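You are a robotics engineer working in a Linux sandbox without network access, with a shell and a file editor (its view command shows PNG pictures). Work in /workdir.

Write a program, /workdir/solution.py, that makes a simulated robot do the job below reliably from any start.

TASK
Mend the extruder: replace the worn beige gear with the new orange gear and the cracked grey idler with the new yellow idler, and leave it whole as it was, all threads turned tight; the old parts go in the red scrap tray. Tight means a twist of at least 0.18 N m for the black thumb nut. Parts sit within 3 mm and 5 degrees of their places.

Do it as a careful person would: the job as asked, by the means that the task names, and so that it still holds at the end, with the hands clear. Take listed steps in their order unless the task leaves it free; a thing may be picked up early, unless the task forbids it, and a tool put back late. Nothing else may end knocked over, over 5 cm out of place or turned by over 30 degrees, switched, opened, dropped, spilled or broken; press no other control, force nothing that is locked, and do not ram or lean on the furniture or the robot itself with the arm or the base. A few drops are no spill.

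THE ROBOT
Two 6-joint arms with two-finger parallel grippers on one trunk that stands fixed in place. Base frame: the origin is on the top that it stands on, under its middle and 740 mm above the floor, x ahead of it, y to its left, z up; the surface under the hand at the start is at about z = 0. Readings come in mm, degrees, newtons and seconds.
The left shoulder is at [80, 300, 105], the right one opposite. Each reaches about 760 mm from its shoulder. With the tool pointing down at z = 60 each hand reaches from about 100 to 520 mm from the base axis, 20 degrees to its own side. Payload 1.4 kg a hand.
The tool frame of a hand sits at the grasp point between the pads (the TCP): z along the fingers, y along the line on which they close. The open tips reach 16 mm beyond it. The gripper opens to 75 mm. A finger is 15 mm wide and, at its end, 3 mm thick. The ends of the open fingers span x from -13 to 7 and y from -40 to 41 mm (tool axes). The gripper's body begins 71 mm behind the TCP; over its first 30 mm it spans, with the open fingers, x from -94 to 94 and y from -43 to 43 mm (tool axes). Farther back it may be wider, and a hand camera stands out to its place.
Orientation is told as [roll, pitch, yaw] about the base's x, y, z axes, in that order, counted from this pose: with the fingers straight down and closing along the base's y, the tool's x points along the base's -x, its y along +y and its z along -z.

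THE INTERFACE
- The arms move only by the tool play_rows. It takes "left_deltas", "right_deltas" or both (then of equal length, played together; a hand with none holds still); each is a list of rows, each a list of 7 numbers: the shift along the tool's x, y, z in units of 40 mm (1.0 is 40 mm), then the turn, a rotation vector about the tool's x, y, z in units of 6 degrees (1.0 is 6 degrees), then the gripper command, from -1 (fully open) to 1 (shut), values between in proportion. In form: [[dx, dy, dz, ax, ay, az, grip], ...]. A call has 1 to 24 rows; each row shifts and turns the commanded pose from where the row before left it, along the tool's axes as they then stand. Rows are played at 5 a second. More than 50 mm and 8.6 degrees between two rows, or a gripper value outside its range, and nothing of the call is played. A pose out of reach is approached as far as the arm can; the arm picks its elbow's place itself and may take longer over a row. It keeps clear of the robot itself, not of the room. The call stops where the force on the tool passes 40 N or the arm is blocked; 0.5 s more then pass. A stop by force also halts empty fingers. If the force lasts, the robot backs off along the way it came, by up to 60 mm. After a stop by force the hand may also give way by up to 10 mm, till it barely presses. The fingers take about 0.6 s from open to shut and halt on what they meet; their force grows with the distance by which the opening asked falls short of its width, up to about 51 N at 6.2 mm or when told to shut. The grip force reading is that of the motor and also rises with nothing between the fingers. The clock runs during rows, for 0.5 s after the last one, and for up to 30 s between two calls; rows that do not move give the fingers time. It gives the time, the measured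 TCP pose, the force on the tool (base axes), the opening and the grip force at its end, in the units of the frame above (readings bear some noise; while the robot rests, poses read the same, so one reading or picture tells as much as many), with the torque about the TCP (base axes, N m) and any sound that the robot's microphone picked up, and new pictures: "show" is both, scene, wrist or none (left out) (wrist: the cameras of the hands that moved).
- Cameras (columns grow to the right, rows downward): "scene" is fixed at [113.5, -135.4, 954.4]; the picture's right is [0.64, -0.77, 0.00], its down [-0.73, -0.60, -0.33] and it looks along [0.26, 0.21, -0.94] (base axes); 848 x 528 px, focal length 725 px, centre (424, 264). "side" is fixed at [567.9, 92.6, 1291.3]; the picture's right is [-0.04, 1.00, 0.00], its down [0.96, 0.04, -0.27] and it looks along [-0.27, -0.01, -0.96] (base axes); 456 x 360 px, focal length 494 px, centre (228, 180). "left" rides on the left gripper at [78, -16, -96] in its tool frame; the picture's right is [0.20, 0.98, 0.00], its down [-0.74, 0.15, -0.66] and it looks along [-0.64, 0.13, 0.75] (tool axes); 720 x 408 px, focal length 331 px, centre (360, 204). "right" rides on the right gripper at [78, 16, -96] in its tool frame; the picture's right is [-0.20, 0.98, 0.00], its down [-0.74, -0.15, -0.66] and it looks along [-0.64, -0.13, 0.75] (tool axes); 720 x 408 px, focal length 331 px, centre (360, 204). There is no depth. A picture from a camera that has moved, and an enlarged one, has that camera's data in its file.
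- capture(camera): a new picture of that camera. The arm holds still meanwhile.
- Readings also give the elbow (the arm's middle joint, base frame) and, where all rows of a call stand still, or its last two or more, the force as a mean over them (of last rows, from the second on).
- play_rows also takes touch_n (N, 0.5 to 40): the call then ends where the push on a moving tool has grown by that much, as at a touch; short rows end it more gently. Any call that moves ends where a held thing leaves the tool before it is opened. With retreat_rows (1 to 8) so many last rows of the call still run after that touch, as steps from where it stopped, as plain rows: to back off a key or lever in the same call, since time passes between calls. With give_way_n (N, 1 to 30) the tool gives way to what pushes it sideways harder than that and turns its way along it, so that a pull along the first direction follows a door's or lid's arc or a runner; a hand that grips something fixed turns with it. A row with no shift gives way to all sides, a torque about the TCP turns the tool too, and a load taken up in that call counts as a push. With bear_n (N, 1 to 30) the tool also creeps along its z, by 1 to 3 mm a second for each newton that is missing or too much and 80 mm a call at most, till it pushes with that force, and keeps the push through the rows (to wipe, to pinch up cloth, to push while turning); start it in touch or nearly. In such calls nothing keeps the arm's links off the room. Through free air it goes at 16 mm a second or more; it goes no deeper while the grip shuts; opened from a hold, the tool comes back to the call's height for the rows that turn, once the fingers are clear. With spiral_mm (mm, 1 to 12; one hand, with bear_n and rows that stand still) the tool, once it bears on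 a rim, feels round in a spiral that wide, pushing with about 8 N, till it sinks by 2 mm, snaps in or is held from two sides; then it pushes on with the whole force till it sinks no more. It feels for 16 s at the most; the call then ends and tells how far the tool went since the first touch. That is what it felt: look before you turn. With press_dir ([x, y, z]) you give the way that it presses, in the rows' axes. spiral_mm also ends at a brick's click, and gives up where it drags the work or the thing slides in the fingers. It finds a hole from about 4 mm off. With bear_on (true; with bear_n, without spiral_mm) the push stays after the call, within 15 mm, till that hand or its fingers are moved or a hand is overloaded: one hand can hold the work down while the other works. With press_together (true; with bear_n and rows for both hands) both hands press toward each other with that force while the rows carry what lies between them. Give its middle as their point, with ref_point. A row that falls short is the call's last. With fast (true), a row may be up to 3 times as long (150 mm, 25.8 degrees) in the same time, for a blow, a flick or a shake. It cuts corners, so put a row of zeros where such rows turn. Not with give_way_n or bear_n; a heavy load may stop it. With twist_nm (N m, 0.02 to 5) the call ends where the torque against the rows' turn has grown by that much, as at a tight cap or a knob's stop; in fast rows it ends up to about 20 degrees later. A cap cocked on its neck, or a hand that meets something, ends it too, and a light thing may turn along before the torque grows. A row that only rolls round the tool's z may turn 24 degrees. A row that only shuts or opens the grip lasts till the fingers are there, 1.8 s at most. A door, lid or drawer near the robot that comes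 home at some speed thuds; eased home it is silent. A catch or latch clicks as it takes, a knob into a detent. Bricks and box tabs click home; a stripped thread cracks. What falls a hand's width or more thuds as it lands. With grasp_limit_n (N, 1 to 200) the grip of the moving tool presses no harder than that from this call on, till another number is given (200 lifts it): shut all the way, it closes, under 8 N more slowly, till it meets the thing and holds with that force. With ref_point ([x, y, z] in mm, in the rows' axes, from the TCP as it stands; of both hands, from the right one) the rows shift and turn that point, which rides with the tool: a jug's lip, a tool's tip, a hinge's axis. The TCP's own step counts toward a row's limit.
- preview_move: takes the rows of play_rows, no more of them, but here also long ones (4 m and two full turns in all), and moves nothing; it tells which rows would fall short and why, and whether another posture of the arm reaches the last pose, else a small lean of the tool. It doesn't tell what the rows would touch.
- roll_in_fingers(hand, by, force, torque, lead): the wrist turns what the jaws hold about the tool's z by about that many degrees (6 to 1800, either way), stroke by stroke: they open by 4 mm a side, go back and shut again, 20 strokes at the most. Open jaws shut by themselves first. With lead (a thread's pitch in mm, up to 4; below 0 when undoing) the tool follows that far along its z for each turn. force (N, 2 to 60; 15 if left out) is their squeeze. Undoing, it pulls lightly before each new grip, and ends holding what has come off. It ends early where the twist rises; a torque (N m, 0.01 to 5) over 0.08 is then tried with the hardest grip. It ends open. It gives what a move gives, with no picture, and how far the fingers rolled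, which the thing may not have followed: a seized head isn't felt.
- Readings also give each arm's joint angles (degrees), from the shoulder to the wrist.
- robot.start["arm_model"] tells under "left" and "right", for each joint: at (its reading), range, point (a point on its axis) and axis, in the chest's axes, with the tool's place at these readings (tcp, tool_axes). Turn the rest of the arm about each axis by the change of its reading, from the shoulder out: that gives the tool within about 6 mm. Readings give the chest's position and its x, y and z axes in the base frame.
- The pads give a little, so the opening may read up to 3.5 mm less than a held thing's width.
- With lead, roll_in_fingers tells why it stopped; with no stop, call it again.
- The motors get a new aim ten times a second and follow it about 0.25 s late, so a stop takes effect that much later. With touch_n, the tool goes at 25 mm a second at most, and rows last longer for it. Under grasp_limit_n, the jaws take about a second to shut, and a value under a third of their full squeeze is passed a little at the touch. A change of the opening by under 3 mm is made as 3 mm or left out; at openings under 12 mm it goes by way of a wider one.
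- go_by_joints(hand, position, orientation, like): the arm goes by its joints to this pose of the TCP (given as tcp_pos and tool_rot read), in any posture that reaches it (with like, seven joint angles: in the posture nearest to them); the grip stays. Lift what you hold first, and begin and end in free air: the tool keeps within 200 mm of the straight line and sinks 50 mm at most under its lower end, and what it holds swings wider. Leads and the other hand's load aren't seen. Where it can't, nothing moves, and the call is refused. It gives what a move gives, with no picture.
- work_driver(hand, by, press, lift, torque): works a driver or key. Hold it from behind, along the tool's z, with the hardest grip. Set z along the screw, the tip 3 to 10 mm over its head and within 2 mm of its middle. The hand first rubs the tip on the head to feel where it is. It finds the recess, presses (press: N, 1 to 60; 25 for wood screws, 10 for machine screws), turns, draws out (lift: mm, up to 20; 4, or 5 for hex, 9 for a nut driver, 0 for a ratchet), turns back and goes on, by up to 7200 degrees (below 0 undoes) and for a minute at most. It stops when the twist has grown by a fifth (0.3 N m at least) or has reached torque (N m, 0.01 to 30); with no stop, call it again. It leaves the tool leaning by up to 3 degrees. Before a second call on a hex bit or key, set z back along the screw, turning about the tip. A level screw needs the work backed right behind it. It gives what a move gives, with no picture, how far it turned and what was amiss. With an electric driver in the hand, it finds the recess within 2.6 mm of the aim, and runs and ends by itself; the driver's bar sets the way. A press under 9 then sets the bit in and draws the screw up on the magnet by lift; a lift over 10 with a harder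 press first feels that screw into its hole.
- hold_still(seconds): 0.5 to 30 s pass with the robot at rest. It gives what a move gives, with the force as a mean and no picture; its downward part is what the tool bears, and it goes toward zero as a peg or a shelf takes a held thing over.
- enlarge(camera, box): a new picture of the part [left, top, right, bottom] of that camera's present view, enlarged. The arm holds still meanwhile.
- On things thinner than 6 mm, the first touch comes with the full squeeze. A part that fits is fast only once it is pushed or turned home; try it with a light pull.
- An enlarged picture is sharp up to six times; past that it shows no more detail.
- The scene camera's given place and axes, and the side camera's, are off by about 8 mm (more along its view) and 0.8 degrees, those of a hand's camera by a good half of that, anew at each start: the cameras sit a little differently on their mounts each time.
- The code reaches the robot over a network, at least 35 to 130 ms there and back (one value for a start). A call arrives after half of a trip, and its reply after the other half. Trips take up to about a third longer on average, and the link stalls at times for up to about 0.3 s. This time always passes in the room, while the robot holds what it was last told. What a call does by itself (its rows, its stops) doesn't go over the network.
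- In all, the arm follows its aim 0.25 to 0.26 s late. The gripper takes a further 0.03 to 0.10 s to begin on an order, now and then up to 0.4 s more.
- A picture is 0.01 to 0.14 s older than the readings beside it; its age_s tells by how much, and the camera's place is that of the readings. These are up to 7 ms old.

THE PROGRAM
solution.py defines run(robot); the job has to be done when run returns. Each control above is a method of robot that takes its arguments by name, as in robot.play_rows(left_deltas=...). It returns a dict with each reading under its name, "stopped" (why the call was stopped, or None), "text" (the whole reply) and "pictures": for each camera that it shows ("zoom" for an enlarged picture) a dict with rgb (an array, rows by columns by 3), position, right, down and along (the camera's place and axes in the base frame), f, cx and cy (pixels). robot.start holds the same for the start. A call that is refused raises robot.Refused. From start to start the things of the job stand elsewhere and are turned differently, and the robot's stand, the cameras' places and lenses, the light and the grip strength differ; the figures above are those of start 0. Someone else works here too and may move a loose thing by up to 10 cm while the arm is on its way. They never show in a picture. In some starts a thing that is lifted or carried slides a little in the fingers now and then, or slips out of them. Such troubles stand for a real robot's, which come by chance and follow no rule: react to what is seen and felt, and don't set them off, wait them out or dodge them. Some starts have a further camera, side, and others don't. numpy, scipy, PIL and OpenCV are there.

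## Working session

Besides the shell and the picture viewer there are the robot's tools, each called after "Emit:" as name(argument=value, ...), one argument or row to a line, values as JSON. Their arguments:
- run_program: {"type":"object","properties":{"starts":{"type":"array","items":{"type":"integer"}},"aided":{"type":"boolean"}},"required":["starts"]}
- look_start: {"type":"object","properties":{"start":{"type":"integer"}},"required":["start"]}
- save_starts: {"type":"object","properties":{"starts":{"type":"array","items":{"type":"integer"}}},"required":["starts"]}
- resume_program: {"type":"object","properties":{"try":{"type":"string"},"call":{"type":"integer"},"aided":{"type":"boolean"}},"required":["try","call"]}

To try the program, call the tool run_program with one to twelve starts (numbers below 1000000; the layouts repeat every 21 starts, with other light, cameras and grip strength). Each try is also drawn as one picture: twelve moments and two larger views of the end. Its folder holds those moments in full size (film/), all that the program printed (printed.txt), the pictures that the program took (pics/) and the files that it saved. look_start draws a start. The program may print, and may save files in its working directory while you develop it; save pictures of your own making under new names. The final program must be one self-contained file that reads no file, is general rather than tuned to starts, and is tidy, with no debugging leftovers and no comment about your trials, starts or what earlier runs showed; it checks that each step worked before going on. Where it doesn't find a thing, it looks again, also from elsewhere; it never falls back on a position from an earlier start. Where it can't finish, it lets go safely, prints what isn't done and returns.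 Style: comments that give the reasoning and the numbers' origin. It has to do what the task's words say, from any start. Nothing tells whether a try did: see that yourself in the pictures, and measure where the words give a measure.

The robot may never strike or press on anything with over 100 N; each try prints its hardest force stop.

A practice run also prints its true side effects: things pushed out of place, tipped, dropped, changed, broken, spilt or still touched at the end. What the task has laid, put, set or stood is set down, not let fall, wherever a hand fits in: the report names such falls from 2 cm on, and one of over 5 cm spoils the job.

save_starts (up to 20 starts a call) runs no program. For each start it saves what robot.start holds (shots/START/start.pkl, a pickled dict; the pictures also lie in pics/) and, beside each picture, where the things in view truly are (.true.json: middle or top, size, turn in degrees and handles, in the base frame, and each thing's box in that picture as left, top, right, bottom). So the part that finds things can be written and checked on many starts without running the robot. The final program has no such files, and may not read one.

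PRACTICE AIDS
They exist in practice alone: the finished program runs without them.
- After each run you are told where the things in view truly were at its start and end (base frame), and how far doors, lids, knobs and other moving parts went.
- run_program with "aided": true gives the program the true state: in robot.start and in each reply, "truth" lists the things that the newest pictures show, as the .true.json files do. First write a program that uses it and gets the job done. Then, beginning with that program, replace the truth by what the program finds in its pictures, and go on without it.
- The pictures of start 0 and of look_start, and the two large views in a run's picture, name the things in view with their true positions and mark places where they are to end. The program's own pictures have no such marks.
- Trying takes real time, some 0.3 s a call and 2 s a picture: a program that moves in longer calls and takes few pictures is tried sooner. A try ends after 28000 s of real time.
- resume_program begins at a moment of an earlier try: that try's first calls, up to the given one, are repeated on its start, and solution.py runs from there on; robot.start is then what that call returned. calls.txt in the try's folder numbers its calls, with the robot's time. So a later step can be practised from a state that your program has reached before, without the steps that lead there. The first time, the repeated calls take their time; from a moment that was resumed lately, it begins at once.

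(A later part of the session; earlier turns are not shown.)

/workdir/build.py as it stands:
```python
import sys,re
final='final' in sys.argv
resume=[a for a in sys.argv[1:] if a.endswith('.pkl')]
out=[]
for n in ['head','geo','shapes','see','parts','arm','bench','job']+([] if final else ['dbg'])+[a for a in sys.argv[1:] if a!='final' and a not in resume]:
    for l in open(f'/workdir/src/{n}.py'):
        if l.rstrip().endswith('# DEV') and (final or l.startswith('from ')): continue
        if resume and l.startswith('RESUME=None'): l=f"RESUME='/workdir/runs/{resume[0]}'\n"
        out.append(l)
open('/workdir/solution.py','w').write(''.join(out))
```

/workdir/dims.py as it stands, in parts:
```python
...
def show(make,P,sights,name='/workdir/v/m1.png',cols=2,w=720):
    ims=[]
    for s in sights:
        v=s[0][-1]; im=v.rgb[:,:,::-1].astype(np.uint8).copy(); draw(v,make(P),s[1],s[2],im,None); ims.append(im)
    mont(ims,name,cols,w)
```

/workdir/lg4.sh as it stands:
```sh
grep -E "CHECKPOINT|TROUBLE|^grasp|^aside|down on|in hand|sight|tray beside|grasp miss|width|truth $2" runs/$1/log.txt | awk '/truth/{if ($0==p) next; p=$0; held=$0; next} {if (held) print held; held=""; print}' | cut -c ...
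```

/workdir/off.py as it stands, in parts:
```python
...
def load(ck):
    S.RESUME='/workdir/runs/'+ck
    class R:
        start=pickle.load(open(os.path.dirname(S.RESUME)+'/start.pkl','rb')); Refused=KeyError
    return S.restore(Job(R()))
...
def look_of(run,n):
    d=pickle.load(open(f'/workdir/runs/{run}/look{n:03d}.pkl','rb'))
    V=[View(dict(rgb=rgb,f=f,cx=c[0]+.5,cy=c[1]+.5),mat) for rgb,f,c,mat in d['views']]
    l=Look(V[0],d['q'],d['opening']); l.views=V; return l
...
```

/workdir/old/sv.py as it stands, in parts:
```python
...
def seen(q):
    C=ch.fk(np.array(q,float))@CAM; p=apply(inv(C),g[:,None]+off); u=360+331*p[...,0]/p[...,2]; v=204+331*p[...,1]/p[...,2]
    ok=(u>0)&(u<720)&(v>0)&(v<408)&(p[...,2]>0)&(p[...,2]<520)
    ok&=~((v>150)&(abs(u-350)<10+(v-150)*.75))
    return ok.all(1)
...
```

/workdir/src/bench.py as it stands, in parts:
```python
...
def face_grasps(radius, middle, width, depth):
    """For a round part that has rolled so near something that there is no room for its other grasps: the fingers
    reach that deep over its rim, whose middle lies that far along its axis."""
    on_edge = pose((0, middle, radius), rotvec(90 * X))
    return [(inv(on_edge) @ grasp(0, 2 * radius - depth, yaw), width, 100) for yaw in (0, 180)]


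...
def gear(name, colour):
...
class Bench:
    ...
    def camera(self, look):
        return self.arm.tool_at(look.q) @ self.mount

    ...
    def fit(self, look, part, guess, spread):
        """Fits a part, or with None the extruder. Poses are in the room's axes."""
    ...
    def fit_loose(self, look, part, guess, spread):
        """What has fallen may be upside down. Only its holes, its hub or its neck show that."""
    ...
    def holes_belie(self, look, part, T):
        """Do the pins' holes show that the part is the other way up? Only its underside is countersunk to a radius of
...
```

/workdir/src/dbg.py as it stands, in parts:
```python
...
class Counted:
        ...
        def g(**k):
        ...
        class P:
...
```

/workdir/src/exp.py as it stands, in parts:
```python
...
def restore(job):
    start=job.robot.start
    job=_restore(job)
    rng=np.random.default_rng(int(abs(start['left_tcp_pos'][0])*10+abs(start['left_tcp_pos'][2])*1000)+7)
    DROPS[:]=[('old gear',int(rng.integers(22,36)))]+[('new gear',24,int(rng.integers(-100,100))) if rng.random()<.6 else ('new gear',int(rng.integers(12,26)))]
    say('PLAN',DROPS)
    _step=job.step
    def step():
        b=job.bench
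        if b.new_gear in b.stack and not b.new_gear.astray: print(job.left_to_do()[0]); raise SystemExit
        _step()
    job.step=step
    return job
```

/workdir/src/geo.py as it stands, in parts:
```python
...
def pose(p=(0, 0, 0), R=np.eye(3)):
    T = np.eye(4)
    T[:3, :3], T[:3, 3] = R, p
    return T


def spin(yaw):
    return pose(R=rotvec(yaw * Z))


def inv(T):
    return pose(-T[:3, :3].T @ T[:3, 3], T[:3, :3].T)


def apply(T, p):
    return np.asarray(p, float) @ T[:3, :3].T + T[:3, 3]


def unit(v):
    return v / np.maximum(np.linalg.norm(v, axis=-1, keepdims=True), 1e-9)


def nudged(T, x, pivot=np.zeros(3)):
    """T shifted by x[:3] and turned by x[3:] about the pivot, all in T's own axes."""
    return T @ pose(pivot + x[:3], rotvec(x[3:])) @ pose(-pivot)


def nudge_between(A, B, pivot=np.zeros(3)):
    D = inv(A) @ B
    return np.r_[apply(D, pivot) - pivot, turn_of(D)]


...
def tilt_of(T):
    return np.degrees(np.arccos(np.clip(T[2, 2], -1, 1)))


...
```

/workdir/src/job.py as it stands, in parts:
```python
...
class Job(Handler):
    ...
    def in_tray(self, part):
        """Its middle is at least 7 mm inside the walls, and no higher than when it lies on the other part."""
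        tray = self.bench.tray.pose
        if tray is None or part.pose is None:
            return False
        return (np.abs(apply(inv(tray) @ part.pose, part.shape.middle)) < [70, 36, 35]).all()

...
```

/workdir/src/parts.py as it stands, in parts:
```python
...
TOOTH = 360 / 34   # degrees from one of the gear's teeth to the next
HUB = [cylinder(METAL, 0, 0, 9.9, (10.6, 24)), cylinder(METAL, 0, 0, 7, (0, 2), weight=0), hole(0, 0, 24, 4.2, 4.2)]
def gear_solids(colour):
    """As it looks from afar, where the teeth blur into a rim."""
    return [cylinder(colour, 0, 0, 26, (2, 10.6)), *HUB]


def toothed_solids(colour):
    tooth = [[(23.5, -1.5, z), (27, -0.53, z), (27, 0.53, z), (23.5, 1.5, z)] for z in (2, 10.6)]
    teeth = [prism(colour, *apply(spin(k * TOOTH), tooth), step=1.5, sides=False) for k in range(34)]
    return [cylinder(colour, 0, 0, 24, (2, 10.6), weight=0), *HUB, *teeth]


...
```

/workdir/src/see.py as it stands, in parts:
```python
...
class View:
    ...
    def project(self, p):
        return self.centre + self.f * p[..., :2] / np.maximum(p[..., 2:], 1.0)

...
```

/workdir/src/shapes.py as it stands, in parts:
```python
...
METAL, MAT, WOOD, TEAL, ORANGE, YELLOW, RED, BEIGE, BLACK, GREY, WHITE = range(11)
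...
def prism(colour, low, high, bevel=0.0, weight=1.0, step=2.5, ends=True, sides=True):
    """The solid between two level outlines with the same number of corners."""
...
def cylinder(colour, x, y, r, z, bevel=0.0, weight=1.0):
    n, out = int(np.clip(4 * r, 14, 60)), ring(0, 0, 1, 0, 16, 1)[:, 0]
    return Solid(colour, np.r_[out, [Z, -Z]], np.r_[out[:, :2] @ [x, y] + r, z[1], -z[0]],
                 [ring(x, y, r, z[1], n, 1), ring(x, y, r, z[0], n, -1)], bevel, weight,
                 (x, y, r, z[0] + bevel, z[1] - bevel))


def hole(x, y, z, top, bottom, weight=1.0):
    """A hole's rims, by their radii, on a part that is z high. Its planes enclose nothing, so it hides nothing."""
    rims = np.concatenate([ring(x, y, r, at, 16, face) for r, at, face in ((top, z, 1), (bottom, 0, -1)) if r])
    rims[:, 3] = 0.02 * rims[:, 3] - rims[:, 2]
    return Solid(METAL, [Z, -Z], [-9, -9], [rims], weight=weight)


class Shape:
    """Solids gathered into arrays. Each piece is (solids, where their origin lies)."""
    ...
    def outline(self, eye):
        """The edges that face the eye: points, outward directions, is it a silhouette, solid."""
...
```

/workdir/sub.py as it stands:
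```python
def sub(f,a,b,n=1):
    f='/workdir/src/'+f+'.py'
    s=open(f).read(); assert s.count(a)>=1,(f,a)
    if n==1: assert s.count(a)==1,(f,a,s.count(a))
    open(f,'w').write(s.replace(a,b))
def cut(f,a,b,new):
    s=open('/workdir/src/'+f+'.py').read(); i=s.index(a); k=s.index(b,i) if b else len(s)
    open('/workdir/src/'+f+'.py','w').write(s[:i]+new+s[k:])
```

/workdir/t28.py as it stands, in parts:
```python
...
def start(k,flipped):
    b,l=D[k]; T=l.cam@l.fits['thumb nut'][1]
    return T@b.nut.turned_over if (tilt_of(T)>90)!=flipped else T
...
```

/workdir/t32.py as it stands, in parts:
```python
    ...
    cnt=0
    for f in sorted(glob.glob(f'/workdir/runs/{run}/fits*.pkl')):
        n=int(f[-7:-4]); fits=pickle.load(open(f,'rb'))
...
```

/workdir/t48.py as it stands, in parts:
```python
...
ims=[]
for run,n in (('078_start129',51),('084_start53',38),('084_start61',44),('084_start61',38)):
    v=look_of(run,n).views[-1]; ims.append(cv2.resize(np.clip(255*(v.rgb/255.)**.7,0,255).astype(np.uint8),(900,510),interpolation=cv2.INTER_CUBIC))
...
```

View /tmp/t45.png

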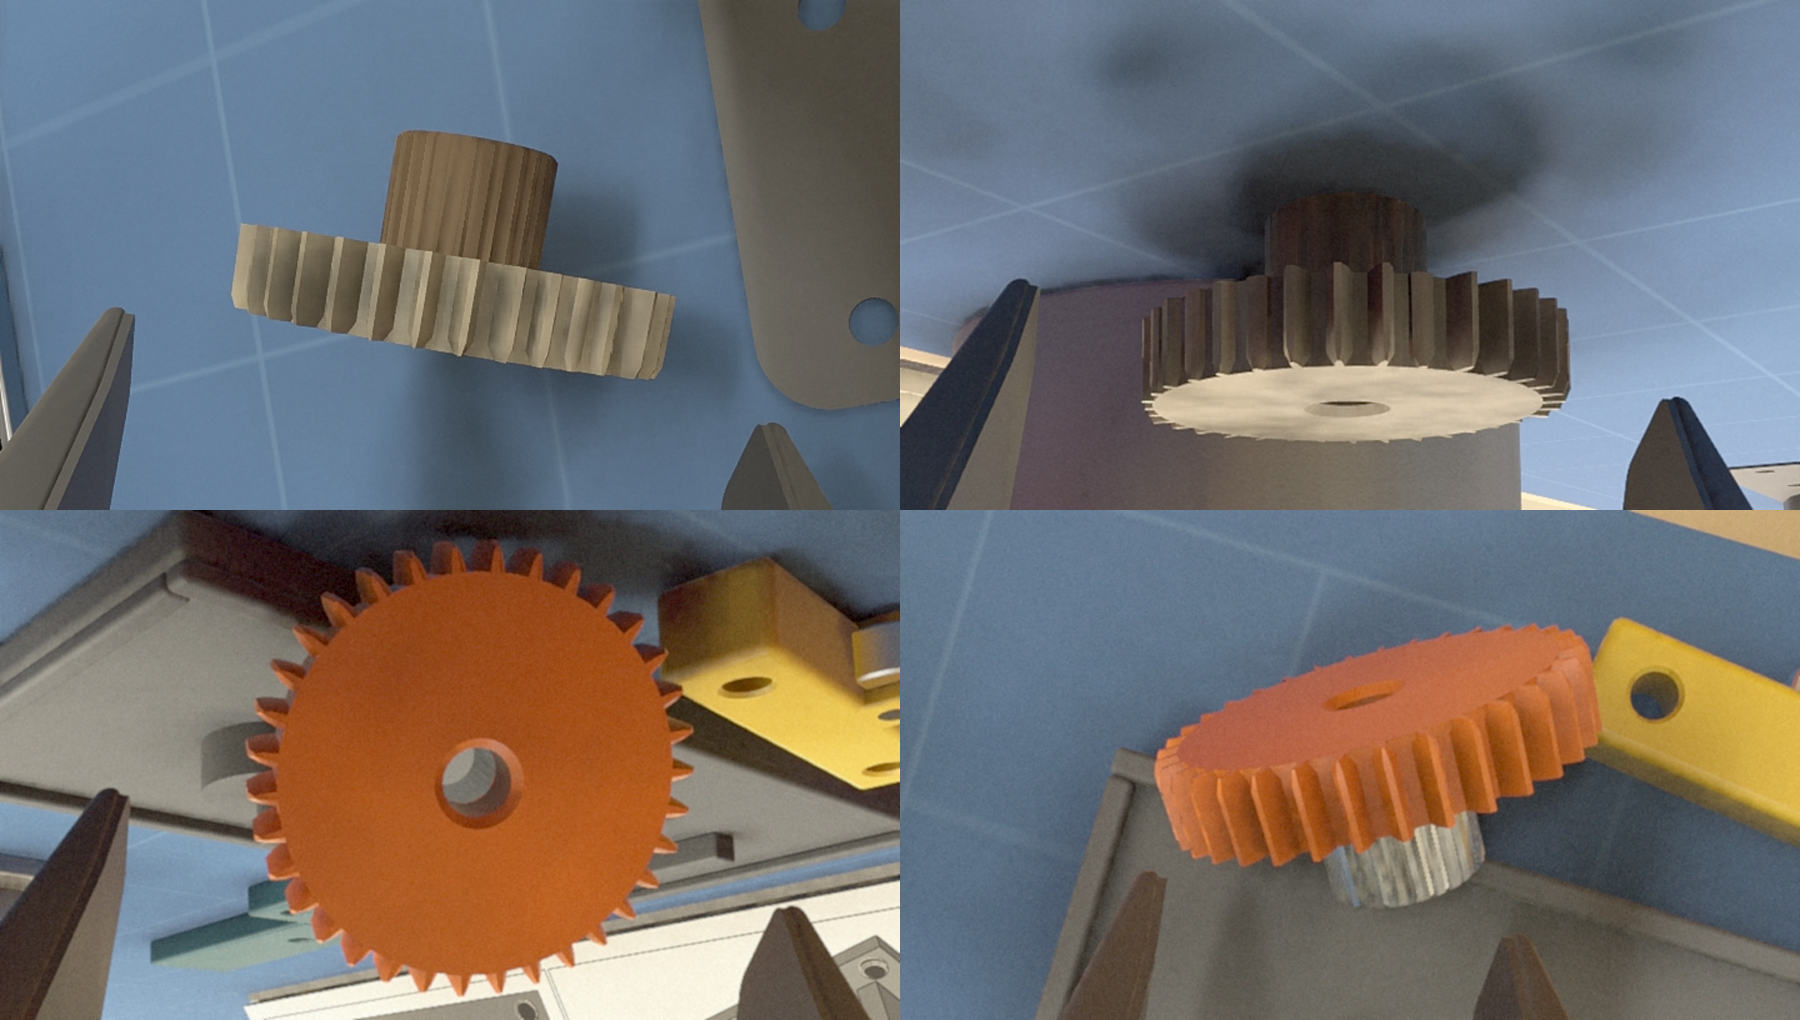

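```bash
cd /workdir && nproc && cat > t49.py <<'E'
from off import *
import re, multiprocessing as mp
cases=[]
for f in sorted(glob.glob('/workdir/runs/0[3-8]*/log.txt')):
    run=f.split('/')[-2]
    for ff in sorted(glob.glob(f'/workdir/runs/{run}/fits*.pkl')):
        d=pickle.load(open(ff,'rb')); n=int(ff[-7:-4])
        for name in ('old gear','new gear'):
            if name in d and os.path.exists(ff.replace('fits','look')):
                L=pickle.load(open(ff.replace('fits','look'),'rb'))
                if len(L['views'])<2 or len(L['views'][0])<4 or 'error' not in L: continue
                T=L['camera']@d[name][1]
                kind='seated' if name in L['stack'] else 'held' if L['held']==name else 'loose'
                cases.append((run,n,name,kind,round(tilt_of(T)),round(d[name][0],2)))
pickle.dump(cases,open('/workdir/gearcases.pkl','wb'))
import collections
print(collections.Counter((c[3],c[4]>10) for c in cases))
E
python3 t49.py
```

```text
2
Counter({('held', False): 347, ('loose', False): 280, ('seated', False): 200, ('loose', True): 170, ('held', True): 38})
```

```bash
cd /workdir && cat > t50.py <<'E'
import os; os.environ['OMP_NUM_THREADS']='1'; os.environ['OPENBLAS_NUM_THREADS']='1'
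from off import *
import multiprocessing as mp, time
cases=pickle.load(open('/workdir/gearcases.pkl','rb'))
def model(v,colour):
    if v=='A': return gear_solids(colour),toothed_solids(colour)
    top=v['top']
    hub=[cylinder(METAL,0,0,9.9,(top,24)),hole(0,0,24,4.2,5.3,v['hw'])]
    tooth=[[(23.5,-1.5,z),(27,-.53,z),(27,.53,z),(23.5,1.5,z)] for z in (v['t0'],top)]
    teeth=[prism(colour,*apply(spin(k*TOOTH),tooth),step=1.5,sides=False) for k in range(34)]
    return [cylinder(colour,0,0,26,(v['f0'],top)),*hub],[cylinder(colour,0,0,v['r'],(0,top),weight=v['rw']),*hub,*teeth]
B=dict(top=10.6,hw=1,t0=2,f0=.5,r=24,rw=0)
V={'A':'A','B':B,'rw1':dict(B,rw=1),'t1':dict(B,t0=1,rw=1),'top10':dict(B,top=10,t0=1.3,rw=1),'r23.3':dict(B,top=10,t0=1.3,rw=1,r=23.3)}
def bench_at(run,n):
    S.RESUME=None
    class R: start=pickle.load(open(f'/workdir/runs/{run}/start.pkl','rb'))
    j=Job(R()); b=j.bench; d=pickle.load(open(f'/workdir/runs/{run}/look{n:03d}.pkl','rb')); P={p.name:p for p in b.parts}
    b.mount=d['mount']; b.extruder=d['extruder']; j.arm.error=d['error']
    b.stack=[P[k] for k in d['stack']]; b.held=P.get(d['held']); b.in_hand=d['in_hand']
    return b,P,look_of(run,n)
def one(c):
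    run,n,name=c[:3]; b,P,l=bench_at(run,n); g=P[name]
    T=b.camera(l)@pickle.load(open(f'/workdir/runs/{run}/fits{n:03d}.pkl','rb'))[name][1]; out=[]
    for v in V.values():
        s,t=model(v,g.colour); g.shape=Shape((s,(0,0,0))); g.toothed=Shape((t,(0,0,0)))
        f=b.fit(l,g,T,[3,3,4,5,5,3]); seen=inv(b.camera(l))@T
        out.append([f.quality,f.samples,*nudge_between(T,f.pose,12*Z)[:5],unit(seen[:3,3])@seen[:3,2]])
    return out
if __name__=='__main__':
    for label,cs in (('tilted',[c for c in cases if c[4]>60 and c[5]>.47][::2]),('upright',[c for c in cases if c[4]<=10 and c[5]>.55][::30])):
        t=time.time(); R=np.array(mp.Pool(2).map(one,cs)); print(label,len(cs),time.time()-t)
        for k,name in enumerate(V):
            u=R[:,k,7]>.3
            print(name.ljust(6),'q',R[:,k,0].mean().round(3),'underside',u.sum(),R[u,k,0].mean().round(3) if u.any() else '', 'shift',np.median(R[:,k,2:7]-R[:,0,2:7],0),np.abs(R[:,k,2:7]-R[:,0,2:7]).mean(0))
E
timeout 560 python3 t50.py
```

```text
tilted 19 9.74117922782898
A      q 0.588 underside 10 0.553 shift [0. 0. 0. 0. 0.] [0. 0. 0. 0. 0.]
B      q 0.641 underside 10 0.604 shift [ 0.56 -0.17  0.78  0.45  0.18] [0.81 1.73 1.18 1.47 1.73]
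rw1    q 0.611 underside 10 0.569 shift [ 0.14 -0.22  0.74  0.76  0.11] [0.89 1.86 1.16 1.24 1.84]
t1     q 0.615 underside 10 0.565 shift [ 0.53 -0.15  0.66  0.7   0.05] [0.92 1.85 1.5  1.07 1.57]
top10  q 0.624 underside 10 0.567 shift [ 0.5  -0.39  0.8   0.17  0.2 ] [0.9  2.27 1.2  0.85 1.47]
r23.3  q 0.596 underside 10 0.526 shift [0.5  0.04 0.06 0.01 0.39] [1.02 2.12 1.49 0.82 1.56]
upright 27 16.24499535560608
A      q 0.689 underside 0  shift [0. 0. 0. 0. 0.] [0. 0. 0. 0. 0.]
B      q 0.68 underside 0  shift [ 0.   -0.01 -0.01 -0.01 -0.  ] [0.03 0.08 0.09 0.08 0.18]
rw1    q 0.655 underside 0  shift [ 0.02 -0.06 -0.11  0.1   0.01] [0.04 0.09 0.15 0.12 0.11]
t1     q 0.649 underside 0  shift [ 0.12 -0.48 -0.71 -0.04 -0.05] [0.13 0.46 0.62 0.13 0.12]
top10  q 0.649 underside 0  shift [ 0.1  -0.37 -0.26 -0.44 -0.13] [0.12 0.41 0.29 0.41 0.14]
r23.3  q 0.606 underside 0  shift [ 0.05 -0.17  0.25 -0.56 -0.16] [0.11 0.31 0.4  0.56 0.42]
```

```bash
cd /workdir && python3 - <<'E'
from sub import sub
sub('parts','''HUB = [cylinder(METAL, 0, 0, 9.9, (10.6, 24)), cylinder(METAL, 0, 0, 7, (0, 2), weight=0), hole(0, 0, 24, 4.2, 4.2)]''','''HUB = [cylinder(METAL, 0, 0, 9.9, (10.6, 24)), hole(0, 0, 24, 4.2, 5.3)]''')
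sub('parts','''cylinder(colour, 0, 0, 26, (2, 10.6)), *HUB]''','''cylinder(colour, 0, 0, 26, (0.5, 10.6)), *HUB]''')
sub('parts','''def toothed_solids(colour):
''','''def toothed_solids(colour):
    """The teeth taper to a point over their lowest 2 mm, which hardly show."""
''')
sub('parts','''cylinder(colour, 0, 0, 24, (2, 10.6), weight=0)''','''cylinder(colour, 0, 0, 24, (0, 10.6), weight=0)''')
sub('bench','face_grasps(27, 6.3, 8.6, 14)','face_grasps(27, 5.3, 10.6, 14)')
E
python3 build.py; cat > t51.py <<'E'
from t50 import *
def mirrored(b,look,part,T):
    middle=part.turned_over[:3,3]/2
    return nudged(T,np.r_[0*X,180*unit((inv(T)@b.camera(look))[:3,3]-middle)],middle)
def one(c):
    run,n,name=c[:3]; b,P,l=bench_at(run,n); g=P[name]; g.tumbled=True; sp=[3,3,4,5,5,3]
    T=b.camera(l)@pickle.load(open(f'/workdir/runs/{run}/fits{n:03d}.pkl','rb'))[name][1]
    old=b.fit_loose(l,g,T,sp)
    f=b.fit(l,g,T,sp); m=mirrored(b,l,g,f.pose); H=[]
    for G in (f.pose,f.pose@g.turned_over,m,m@g.turned_over):
        a=b.fit(l,g,G,sp); a2=b.fit(l,g,a.pose,sp); H.append([(x.quality,x.samples,x.match,inv(b.camera(l))@x.pose,tilt_of(x.pose)) for x in (a,a2)])
    return c,(old.quality,old.samples,old.match,inv(b.camera(l))@old.pose,tilt_of(old.pose)),H
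if __name__=='__main__':
    cs=[c for c in cases if c[4]>10 and c[3]=='loose']
    pickle.dump(mp.Pool(2).map(one,cs,1),open('/workdir/gearres.pkl','wb'))
E
time timeout 570 python3 t51.py
```

```text
real	2m21.519s
user	4m37.765s
sys	0m1.169s
```

```bash
cd /workdir && cat > t52.py <<'E'
from t50 import *
R=pickle.load(open('/workdir/gearres.pkl','rb')); sh=gear('x',BEIGE).shape
rows=[]
for c,old,H in R:
    one_=max((h[0] for h in H),key=lambda x:x[0]); two=max((x for h in H for x in h),key=lambda x:x[0]); net=max((x for h in H for x in h),key=lambda x:(x[0]-.4)*x[1])
    ang=lambda a,b:np.degrees(np.arccos(np.clip(a[3][:3,2]@b[3][:3,2],-1,1)))
    rows.append((old[0],one_[0],two[0],ang(old,two),ang(one_,two),ang(net,two)))
rows=np.array(rows); print(rows[:,:3].mean(0),(rows[:,:3]>.45).mean(0),(rows[:,3:]>20).sum(0), 'among good',((rows[:,3:]>20)&(rows[:,2:3]>.5)).sum(0))
print(np.histogram(rows[:,2],np.arange(.1,.9,.05)))
ims=[]
for (c,old,H),r in zip(R,rows):
    if r[3]>20 and r[2]>.42:
        two=max((x for h in H for x in h),key=lambda x:x[0]); v=look_of(c[0],c[1]).views[-1]; im=v.rgb.astype(np.uint8).copy()
        p=sh.outline(inv(two[3])[:3,3])[0]
        uv=v.project(apply(two[3],p))
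        for u in uv.astype(int): cv2.circle(im,tuple(u),2,(0,255,0),-1)
        x0=int(np.clip(uv[:,0].mean()-230,0,im.shape[1]-460)); im=im[:,x0:x0+460].copy()
        cv2.putText(im,f'{c[0][:3]}/{c[0][9:]} {c[1]} {old[0]:.2f}>{two[0]:.2f} t{two[4]:.0f}',(5,28),0,.85,(255,255,0),2)
        ims.append(cv2.resize(im,(240,212)))
print(len(ims)); ims=ims[:40]+[0*ims[0]]*(-len(ims[:40])%8)
cv2.imwrite('/tmp/t45.png',np.vstack([np.hstack(ims[k:k+8]) for k in range(0,len(ims),8)])[...,::-1])
E
python3 t52.py
```

```text
[0.65 0.67 0.68] [0.88 0.93 0.94] [30  4  8] among good [23  3  3]
(array([ 2,  0,  1,  1,  0,  1,  4,  0,  4,  7,  9, 55, 52, 25,  6]), array([0.1 , 0.15, 0.2 , 0.25, 0.3 , 0.35, 0.4 , 0.45, 0.5 , 0.55, 0.6 , 0.65, 0.7 , 0.75, 0.8 , 0.85]))
24
```

View /tmp/t45.png

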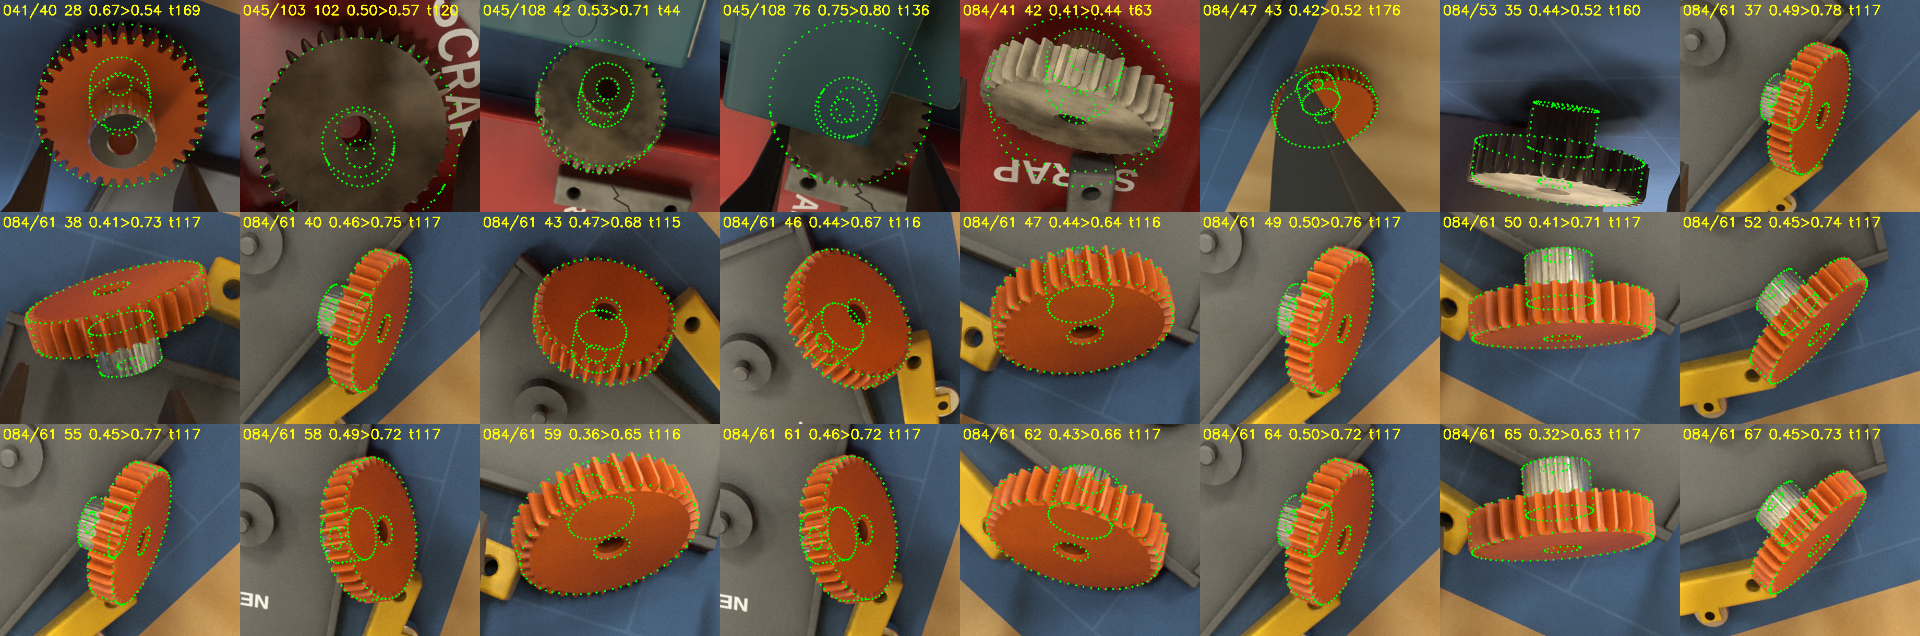

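```bash
cd /workdir && python3 - <<'E'
from sub import sub
sub('bench','''            return over if self.holes_belie(look, part, fit.pose) else fit
''','''            return over if self.holes_belie(look, part, fit.pose) else fit
        if part.toothed:
            fit, over = (self.tilted_either_way(look, part, found, spread) for found in (fit, over))
''')
sub('bench','''    def above_table(self''','''    def tilted_either_way(self, look, part, fit, spread):
        """A disc has the same outline when it is turned half round the line of sight; the better fit counts."""
        middle = part.turned_over[:3, 3] / 2
        sight = unit((inv(fit.pose) @ self.camera(look))[:3, 3] - middle)
        guesses = (fit.pose, nudged(fit.pose, np.r_[0 * X, 180 * sight], middle))
        return max(fit, *(self.fit(look, part, guess, spread) for guess in guesses), key=lambda f: f.quality)

    def above_table(self''')
sub('job','''            if min(fit.quality, fit.match) < 0.45 or fit.quality + fit.match < 1.1:   # glare may take half its colour
''','''            # Glare may take half of its colour and shade all of it, but nothing else has a gear's teeth.
            match = 1 if part.toothed and fit.quality > 0.55 else fit.match
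            if min(fit.quality, match) < 0.45 or fit.quality + match < 1.1:
''')
E
python3 build.py; cat > t53.py <<'E'
from t50 import *
def one(c):
    run,n,name=c[:3]; b,P,l=bench_at(run,n); g=P[name]; g.tumbled=True
    T=b.camera(l)@pickle.load(open(f'/workdir/runs/{run}/fits{n:03d}.pkl','rb'))[name][1]
    f=b.fit_loose(l,g,T,[4,4,4,4,4,.01])
    return c,f.quality,f.samples,f.match,inv(b.camera(l))@f.pose,tilt_of(f.pose)
if __name__=='__main__':
    cs=[c for c in cases if c[4]>10]+[c for c in cases if c[4]<=10 and c[3]!='seated'][::8]
    R=mp.Pool(2).map(one,cs,1); sh=gear('x',BEIGE).shape; ims=[]
    for c,q,ns,m,T,t in R:
        if q<.58 or m<.45 or abs(t-c[4])>20 and '084_start61' not in c[0]:
            v=look_of(c[0],c[1]).views[-1]; im=v.rgb.astype(np.uint8).copy()
            uv=v.project(apply(T,sh.outline(inv(T)[:3,3])[0]))
            for u in uv.astype(int): cv2.circle(im,tuple(u),2,(0,255,0),-1)
            x0=int(np.clip(uv[:,0].mean()-230,0,im.shape[1]-460)); im=im[:,x0:x0+460].copy()
            cv2.putText(im,f'{c[0][:3]}/{c[0][9:]} {c[1]} {c[5]:.2f}>{q:.2f}',(5,28),0,.95,(255,255,0),2)
            cv2.putText(im,f't{c[4]}>{t:.0f} m{m:.2f} n{ns:.0f}',(5,60),0,.95,(255,255,0),2)
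            ims.append(cv2.resize(im,(240,212)))
    print(len(R),len(ims)); ims=ims[:40]+[0*ims[0]]*(-len(ims[:40])%8)
    cv2.imwrite('/tmp/t45.png',np.vstack([np.hstack(ims[k:k+8]) for k in range(0,len(ims),8)])[...,::-1])
E
time timeout 570 python3 t53.py
```

```text
287 30
real	2m23.647s
user	4m39.869s
sys	0m1.664s
```

View /tmp/t45.png

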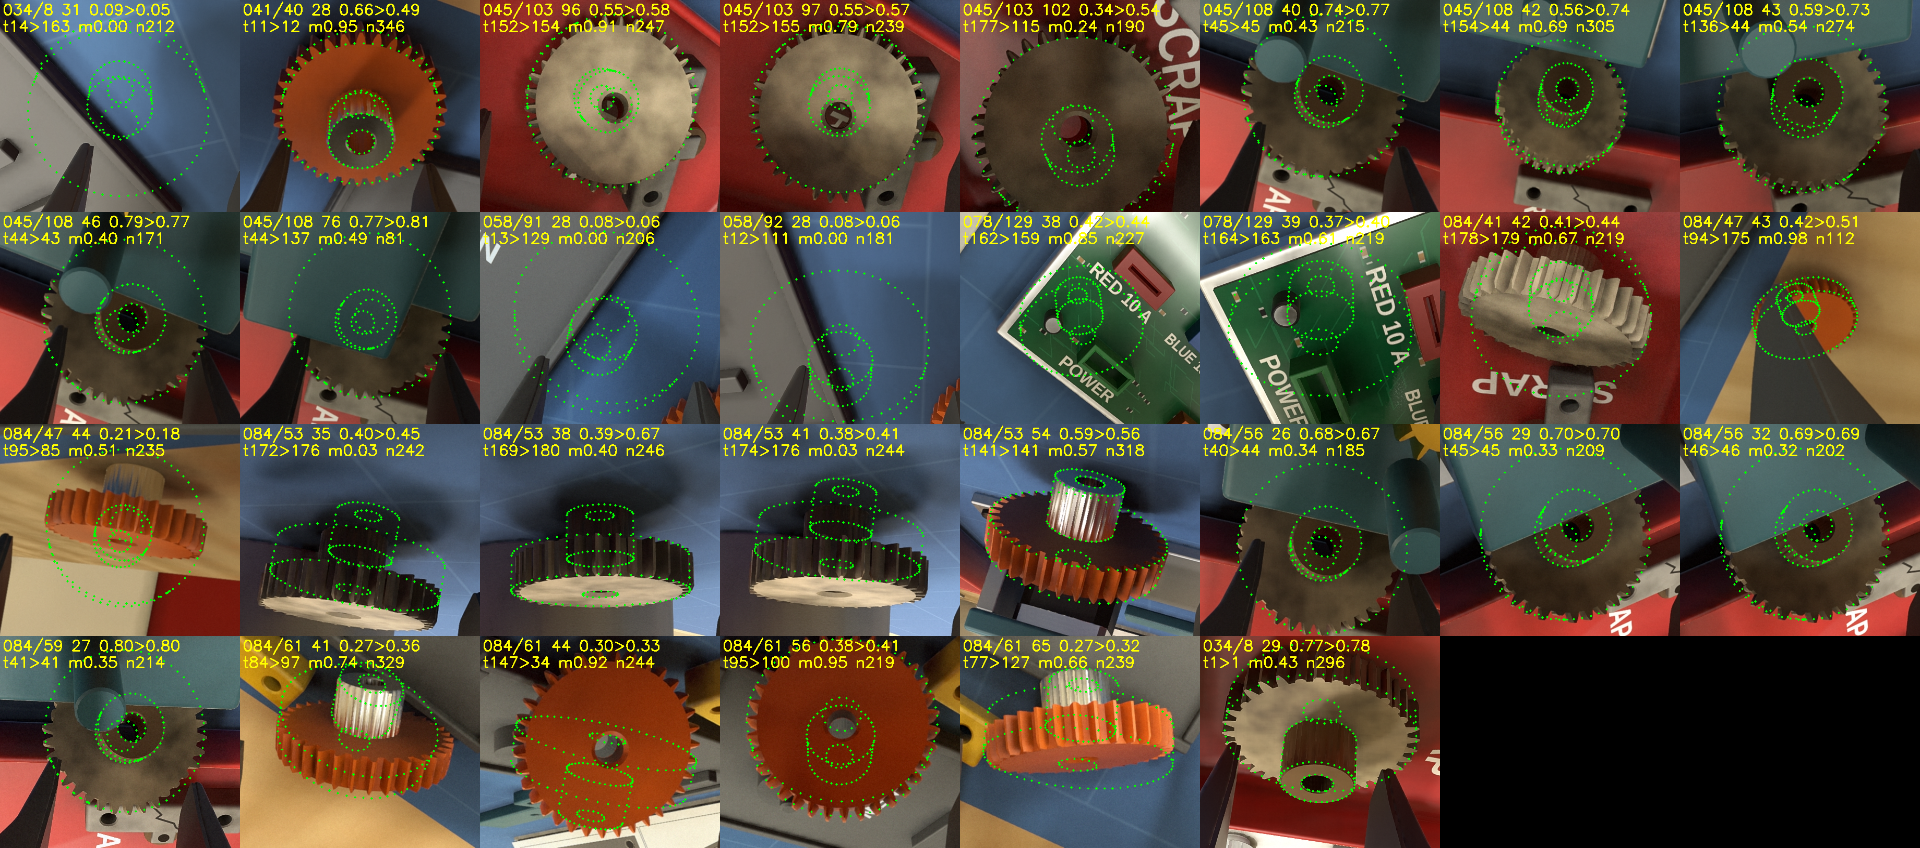

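```bash
cd /workdir
cat > src/exp.py <<'E'
_restore=restore
def restore(job):
    job=_restore(job); count=[0]; b=job.bench; g=b.held or b.fallen[0]
    _step=job.step
    def step():
        count[0]+=1
        if count[0]>9 or (job.in_tray(g) and not b.held and not b.fallen if g in b.old else g in b.stack): print('OVER',count); raise SystemExit
        _step()
    job.step=step
    return job
E
python3 build.py 084_start61/ck329.pkl exp; sed -n 328,330p runs/084_start61/calls.txt
```

```text
328 476.5 s play_rows
329 477.9 s play_rows
330 479.0 s play_rows
```

Emit:
resume_program(
  try="084_start61",
  call=329,
)

```text
start 61: the program ran to its end; ended at 613 s after 107 calls; force stops 0; side effects: none; picture: runs/085_start61/film.png
truly, at the start (base frame, mm): orange gear middle [196.0, 359.0, 17.0], turned 68.0 degrees; yellow idler middle [295.0, 358.0, 11.0], turned 65.0 degrees; extruder cover middle [230.0, 120.0, 84.0], turned -90.0 degrees; black thumb nut middle [230.0, 130.0, 94.0], turned -90.0 degrees; worn beige gear middle [230.0, 130.0, 67.0], turned -90.0 degrees; cracked grey idler middle [230.0, 155.0, 73.0], turned -90.0 degrees; red scrap tray top [245.0, -28.0, 4.0], turned -90.0 degrees; fan bridge middle [375.0, -330.0, 23.0], turned -90.0 degrees; bridge rest middle [375.0, -330.0, 6.0], turned -90.0 degrees; controller leaflet middle [529.0, -330.0, 133.0], turned -90.0 degrees; extruder leaflet middle [529.0, 237.0, 133.0], turned -91.0 degrees; spares board middle [296.0, 297.0, 11.0], turned -90.0 degrees; stepper driver middle [290.0, -178.0, 18.0], turned -90.0 degrees; stepper driver middle [240.0, -178.0, 18.0], turned -90.0 degrees; stepper driver middle [290.0, -126.0, 18.0], turned -90.0 degrees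; driver holder middle [240.0, -152.0, 6.0], turned -90.0 degrees
truly, at the end (base frame, mm): orange gear middle [230.0, 130.0, 67.0], turned -16.0 degrees; yellow idler middle [298.0, 370.0, 6.0], turned 83.0 degrees; extruder cover middle [350.0, 162.0, 4.0], turned -89.0 degrees; black thumb nut middle [128.0, 91.0, 7.0], turned -159.0 degrees; worn beige gear middle [204.0, -29.0, 16.0], turned -142.0 degrees; cracked grey idler middle [270.0, -27.0, 10.0], turned -91.0 degrees; red scrap tray top [245.0, -28.0, 4.0], turned -90.0 degrees; motor pinion middle [230.0, 95.0, 60.0], turned to -1.8 degrees (shut 0.0, open 360.0); fan bridge middle [375.0, -330.0, 23.0], turned -90.0 degrees; bridge rest middle [375.0, -330.0, 6.0], turned -90.0 degrees; controller leaflet middle [529.0, -330.0, 133.0], turned -90.0 degrees; red scrap tray middle [245.0, -28.0, 12.0], turned -90.0 degrees; stepper driver middle [290.0, -178.0, 18.0], turned -90.0 degrees; spares board middle [296.0, 297.0, 11.0], turned -90.0 degrees; stepper driver middle [240.0, -178.0, 18.0], turned -90.0 degrees; stepper driver middle [290.0, -126.0, 18.0], turned -90.0 degrees
truly, parts that move: motor pinion turns from 0 (shut) to 360 (open) degrees: 0 at the start, -1.8 to 0 on the way, -1.8 at the end
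OVER [5]
```

```bash
cd /workdir && sh lg4.sh 085_start61 black 30; python3 build.py 084_start56/ck235.pkl exp
```

```text
down on new gear 0.66 [254.63 339.73  31.13] [-167.01  101.06]
down on, closer 0.79 [251.5  352.86  28.08] 116.89
grasp new gear 53 [ 0.  12.   6.3] lean 90.00 tool 29.74
  grasp miss 3.08 [-1.7  -0.83  0.05 -1.02 -0.03 -0.47]
  width 52.90
  in hand new gear 0.60 [ 9.5  -0.22 10.3 ] [ 0.61 87.6   0.67]
CHECKPOINT call 364 t 519.80 stack [] held new gear real 476.43
aside new gear 22.99 [ 86.95 104.44  19.58] 60.30 tilt 50.00 tool 37.60 1730
CHECKPOINT call 382 t 541.50 stack [] held None real 501.90
down on new gear 0.68 [99.67 97.04  4.78] [-1.74  0.58]
down on, closer 0.74 [100.83  96.62   1.52] 0.65
grasp new gear 20 [ 0.   0.  28.5] lean 0.00 tool 0.00
  grasp miss 0.41 [-0.79 -0.22 -0.41  0.2   0.01 -0.  ]
  width 18.70
  in hand new gear 0.68 [ 0.59 -0.07 28.69] [0.43 0.46 0.08]
CHECKPOINT call 417 t 584.60 stack [] held new gear real 540.23
  in hand new gear 0.66 [ 0.53 -0.06 28.77] [0.44 0.38 0.16]
CHECKPOINT call 436 t 613.00 stack ['new gear'] held None real 576.72
```

Emit:
resume_program(
  try="084_start56",
  call=235,
)

```text
start 56: the program ran to its end; ended at 478 s after 67 calls; force stops 0; side effects: none; picture: runs/086_start56/film.png
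truly, at the start (base frame, mm): orange gear middle [162.0, 228.0, 12.0], turned 31.0 degrees; yellow idler middle [330.0, 397.0, 6.0], turned -84.0 degrees; extruder cover middle [280.0, 120.0, 84.0], turned -90.0 degrees; black thumb nut middle [280.0, 130.0, 94.0], turned -90.0 degrees; worn beige gear middle [280.0, 130.0, 67.0], turned -90.0 degrees; cracked grey idler middle [280.0, 155.0, 73.0], turned -90.0 degrees; red scrap tray top [295.0, -28.0, 4.0], turned -90.0 degrees; fan bridge middle [425.0, -330.0, 23.0], turned -90.0 degrees; bridge rest middle [425.0, -330.0, 6.0], turned -90.0 degrees; spares board middle [295.0, 280.0, 11.0], turned -90.0 degrees; stepper driver middle [340.0, -178.0, 18.0], turned -90.0 degrees; controller leaflet middle [579.0, -330.0, 133.0], turned -90.0 degrees; stepper driver middle [290.0, -178.0, 18.0], turned -90.0 degrees; stepper driver middle [340.0, -126.0, 18.0], turned -90.0 degrees; driver holder middle [290.0, -152.0, 6.0], turned -90.0 degrees; extruder leaflet middle [578.0, 157.0, 133.0], turned -91.0 degrees
truly, at the end (base frame, mm): orange gear middle [162.0, 228.0, 12.0], turned 31.0 degrees; yellow idler middle [330.0, 397.0, 6.0], turned -84.0 degrees; extruder cover middle [419.0, 158.0, 4.0], turned -70.0 degrees; black thumb nut middle [177.0, 73.0, 7.0], turned -158.0 degrees; worn beige gear middle [245.0, -36.0, 16.0], turned 24.0 degrees; cracked grey idler middle [318.0, -20.0, 10.0], turned -91.0 degrees; red scrap tray top [295.0, -30.0, 4.0], turned -89.0 degrees; fan bridge middle [425.0, -330.0, 23.0], turned -90.0 degrees; red scrap tray middle [295.0, -30.0, 12.0], turned -89.0 degrees; bridge rest middle [425.0, -330.0, 6.0], turned -90.0 degrees; stepper driver middle [290.0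, -126.0, 18.0], turned -90.0 degrees; motor pinion middle [280.0, 95.0, 60.0], turned to 0.0 degrees (shut 0.0, open 360.0); stepper driver middle [340.0, -126.0, 18.0], turned -90.0 degrees; steel thumb nut middle [235.0, -126.0, 13.0], turned -90.0 degrees; stepper driver middle [340.0, -178.0, 18.0], turned -90.0 degrees; driver holder middle [290.0, -152.0, 6.0], turned -90.0 degrees
truly, parts that move: motor pinion turns from 0 (shut) to 360 (open) degrees: 0 at the start, 0 to 0 on the way, 0 at the end
OVER [3]
```

```bash
cd /workdir && sh lg4.sh 086_start56 black 30; python3 build.py 084_start53/ck227.pkl exp
```

```text
down on old gear 0.54 [262.83  33.72  24.86] [-10.27 134.52]
down on, closer 0.71 [262.4   27.62  14.82] 44.44
tray beside 0.76 [286.4  -30.44   4.2 ] [286.57 -31.05   3.95] 2.04
grasp old gear 20 [ 0.   -8.86 28.04] lean 37.50 tool 8.51
  grasp miss 2.64 [ 0.88 -1.39 -1.42 -0.2   0.24 -0.1 ]
  width 18.60
  in hand old gear 0.68 [-10.79   0.05  28.56] [ -1.77 -34.29   4.02]
CHECKPOINT call 270 t 442.10 stack [] held old gear real 412.63
down on scrap tray 0.84 [285.77 -32.54   2.64] [-177.88    2.  ]
down on scrap tray 0.77 [286.85 -32.61   3.86] [-178.9     2.05]
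CHECKPOINT call 302 t 477.60 stack [] held None real 450.06
```

Emit:
resume_program(
  try="084_start53",
  call=227,
)

```text
start 53: the program ran to its end; ended at 682 s after 242 calls; force stops 1, the hardest at 40 N; side effects: ext cover is still touched; ext gear old was dropped, not set down; picture: runs/087_start53/film.png
truly, at the start (base frame, mm): orange gear middle [184.0, 184.0, 12.0], turned 14.0 degrees; yellow idler middle [365.0, 323.0, 11.0], turned 44.0 degrees; extruder cover middle [280.0, 120.0, 84.0], turned -90.0 degrees; black thumb nut middle [280.0, 130.0, 94.0], turned -90.0 degrees; worn beige gear middle [280.0, 130.0, 67.0], turned -90.0 degrees; cracked grey idler middle [280.0, 155.0, 73.0], turned -90.0 degrees; red scrap tray top [295.0, -28.0, 4.0], turned -90.0 degrees; fan bridge middle [425.0, -330.0, 23.0], turned -90.0 degrees; bridge rest middle [425.0, -330.0, 6.0], turned -90.0 degrees; stepper driver middle [340.0, -178.0, 18.0], turned -90.0 degrees; controller leaflet middle [579.0, -330.0, 133.0], turned -90.0 degrees; spares board middle [256.0, 317.0, 11.0], turned -87.0 degrees; stepper driver middle [290.0, -178.0, 18.0], turned -90.0 degrees; stepper driver middle [340.0, -126.0, 18.0], turned -90.0 degrees; driver holder middle [290.0, -152.0, 6.0], turned -90.0 degrees; extruder leaflet middle [603.0, 218.0, 133.0], turned -87.0 degrees
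truly, at the end (base frame, mm): orange gear middle [280.0, 130.0, 67.0], turned 47.0 degrees; yellow idler middle [280.0, 155.0, 73.0], turned -90.0 degrees; extruder cover middle [280.0, 120.0, 134.0], turned -90.0 degrees; black thumb nut middle [164.0, 58.0, 7.0], turned -156.0 degrees; worn beige gear middle [55.0, 50.0, 12.0], turned -4.0 degrees; cracked grey idler middle [318.0, -21.0, 10.0], turned -90.0 degrees; red scrap tray top [295.0, -28.0, 4.0], turned -90.0 degrees; motor pinion middle [280.0, 95.0, 60.0], turned to 0.0 degrees (shut 0.0, open 360.0); fan bridge middle [425.0, -330.0, 23.0], turned -90.0 degrees; bridge rest middle [425.0, -330.0, 6.0], turned -90.0 degrees; stepper driver middle [340.0, -178.0, 18.0], turned -90.0 degrees; controller leaflet middle [579.0, -330.0, 133.0], turned -90.0 degrees; stepper driver middle [290.0, -178.0, 18.0], turned -90.0 degrees; stepper driver middle [340.0, -126.0, 18.0], turned -90.0 degrees; driver holder middle [290.0, -152.0, 6.0], turned -90.0 degrees; red scrap tray middle [295.0, -28.0, 12.0], turned -90.0 degrees
truly, parts that move: motor pinion turns from 0 (shut) to 360 (open) degrees: 0 at the start, 0 to 0 on the way, 0 at the end
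Trouble: the old gear is not where it was
Trouble: the old gear is not where it was
Trouble: the old gear is not where it was
Trouble: the arm was stopped (stopped in row 2 (left hand): the force on the tool passed its limit at 40 N (the readings are from after the stop); the commanded pose is now the measured one)
OVER [10]
```

```bash
cd /workdir && sh lg4.sh 087_start53 black 30
```

```text
down on old gear 0.00 [244.06  37.21   4.53] [ 5.99 19.47]
down on old gear 0.16 [ 315.05 -106.35   28.9 ] [83.71 92.59]
sight old gear 0.65 [46.   49.39 24.37] [133.89 149.11]
down on old gear 0.75 [43.11 45.03 20.19] [131.37 171.05]
down on, closer 0.66 [42.67 42.53 13.  ] 177.26
grasp old gear 53 [-0.   -8.49 -2.19] lean 135.00 tool 45.00
TROUBLE the old gear is not where it was 
CHECKPOINT call 281 t 439.60 stack [] held None real 375.12
down on old gear 0.79 [43.41 42.63 12.58] [ 89.8  177.87]
down on, closer 0.67 [42.9  42.66 12.35] 176.55
grasp old gear 53 [ 0.   -8.49 -2.19] lean 135.00 tool 45.00
TROUBLE the old gear is not where it was 
CHECKPOINT call 303 t 467.10 stack [] held None real 395.64
down on old gear 0.78 [43.41 42.86 12.79] [135.84 176.68]
down on, closer 0.67 [43.39 41.68 10.51] 178.70
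grasp old gear 53 [ 0.   -8.49 -2.19] lean 135.00 tool 45.00
TROUBLE the old gear is not where it was 
CHECKPOINT call 328 t 499.70 stack [] held None real 420.33
down on new gear 0.63 [174.02 179.79  -6.01] [1.34 4.21]
grasp new gear 20 [ 0.   0.  28.5] lean 0.00 tool 0.00
  grasp miss 0.16 [ 0.03 -1.45 -0.16 -0.07  0.01  0.17]
  width 18.50
  in hand new gear 0.59 [-0.24  0.09 28.88] [ 0.23 -0.75 -0.68]
CHECKPOINT call 360 t 537.40 stack [] held new gear real 450.88
  in hand new gear 0.65 [-0.23  0.05 28.86] [ 0.34 -0.81 -0.6 ]
  in hand new gear 0.67 [-0.19  0.04 28.83] [ 0.35 -0.76 -0.58]
CHECKPOINT call 382 t 567.00 stack ['new gear'] held None real 485.50
down on new idler 0.78 [349.81 319.39   3.5 ] [132.94  13.93]
grasp new idler 66 [-0.  0. 19.] lean 0.00 tool 13.93
  grasp miss 0.54 [ 1.36  0.45 -0.54 -0.51  0.5   0.06]
```

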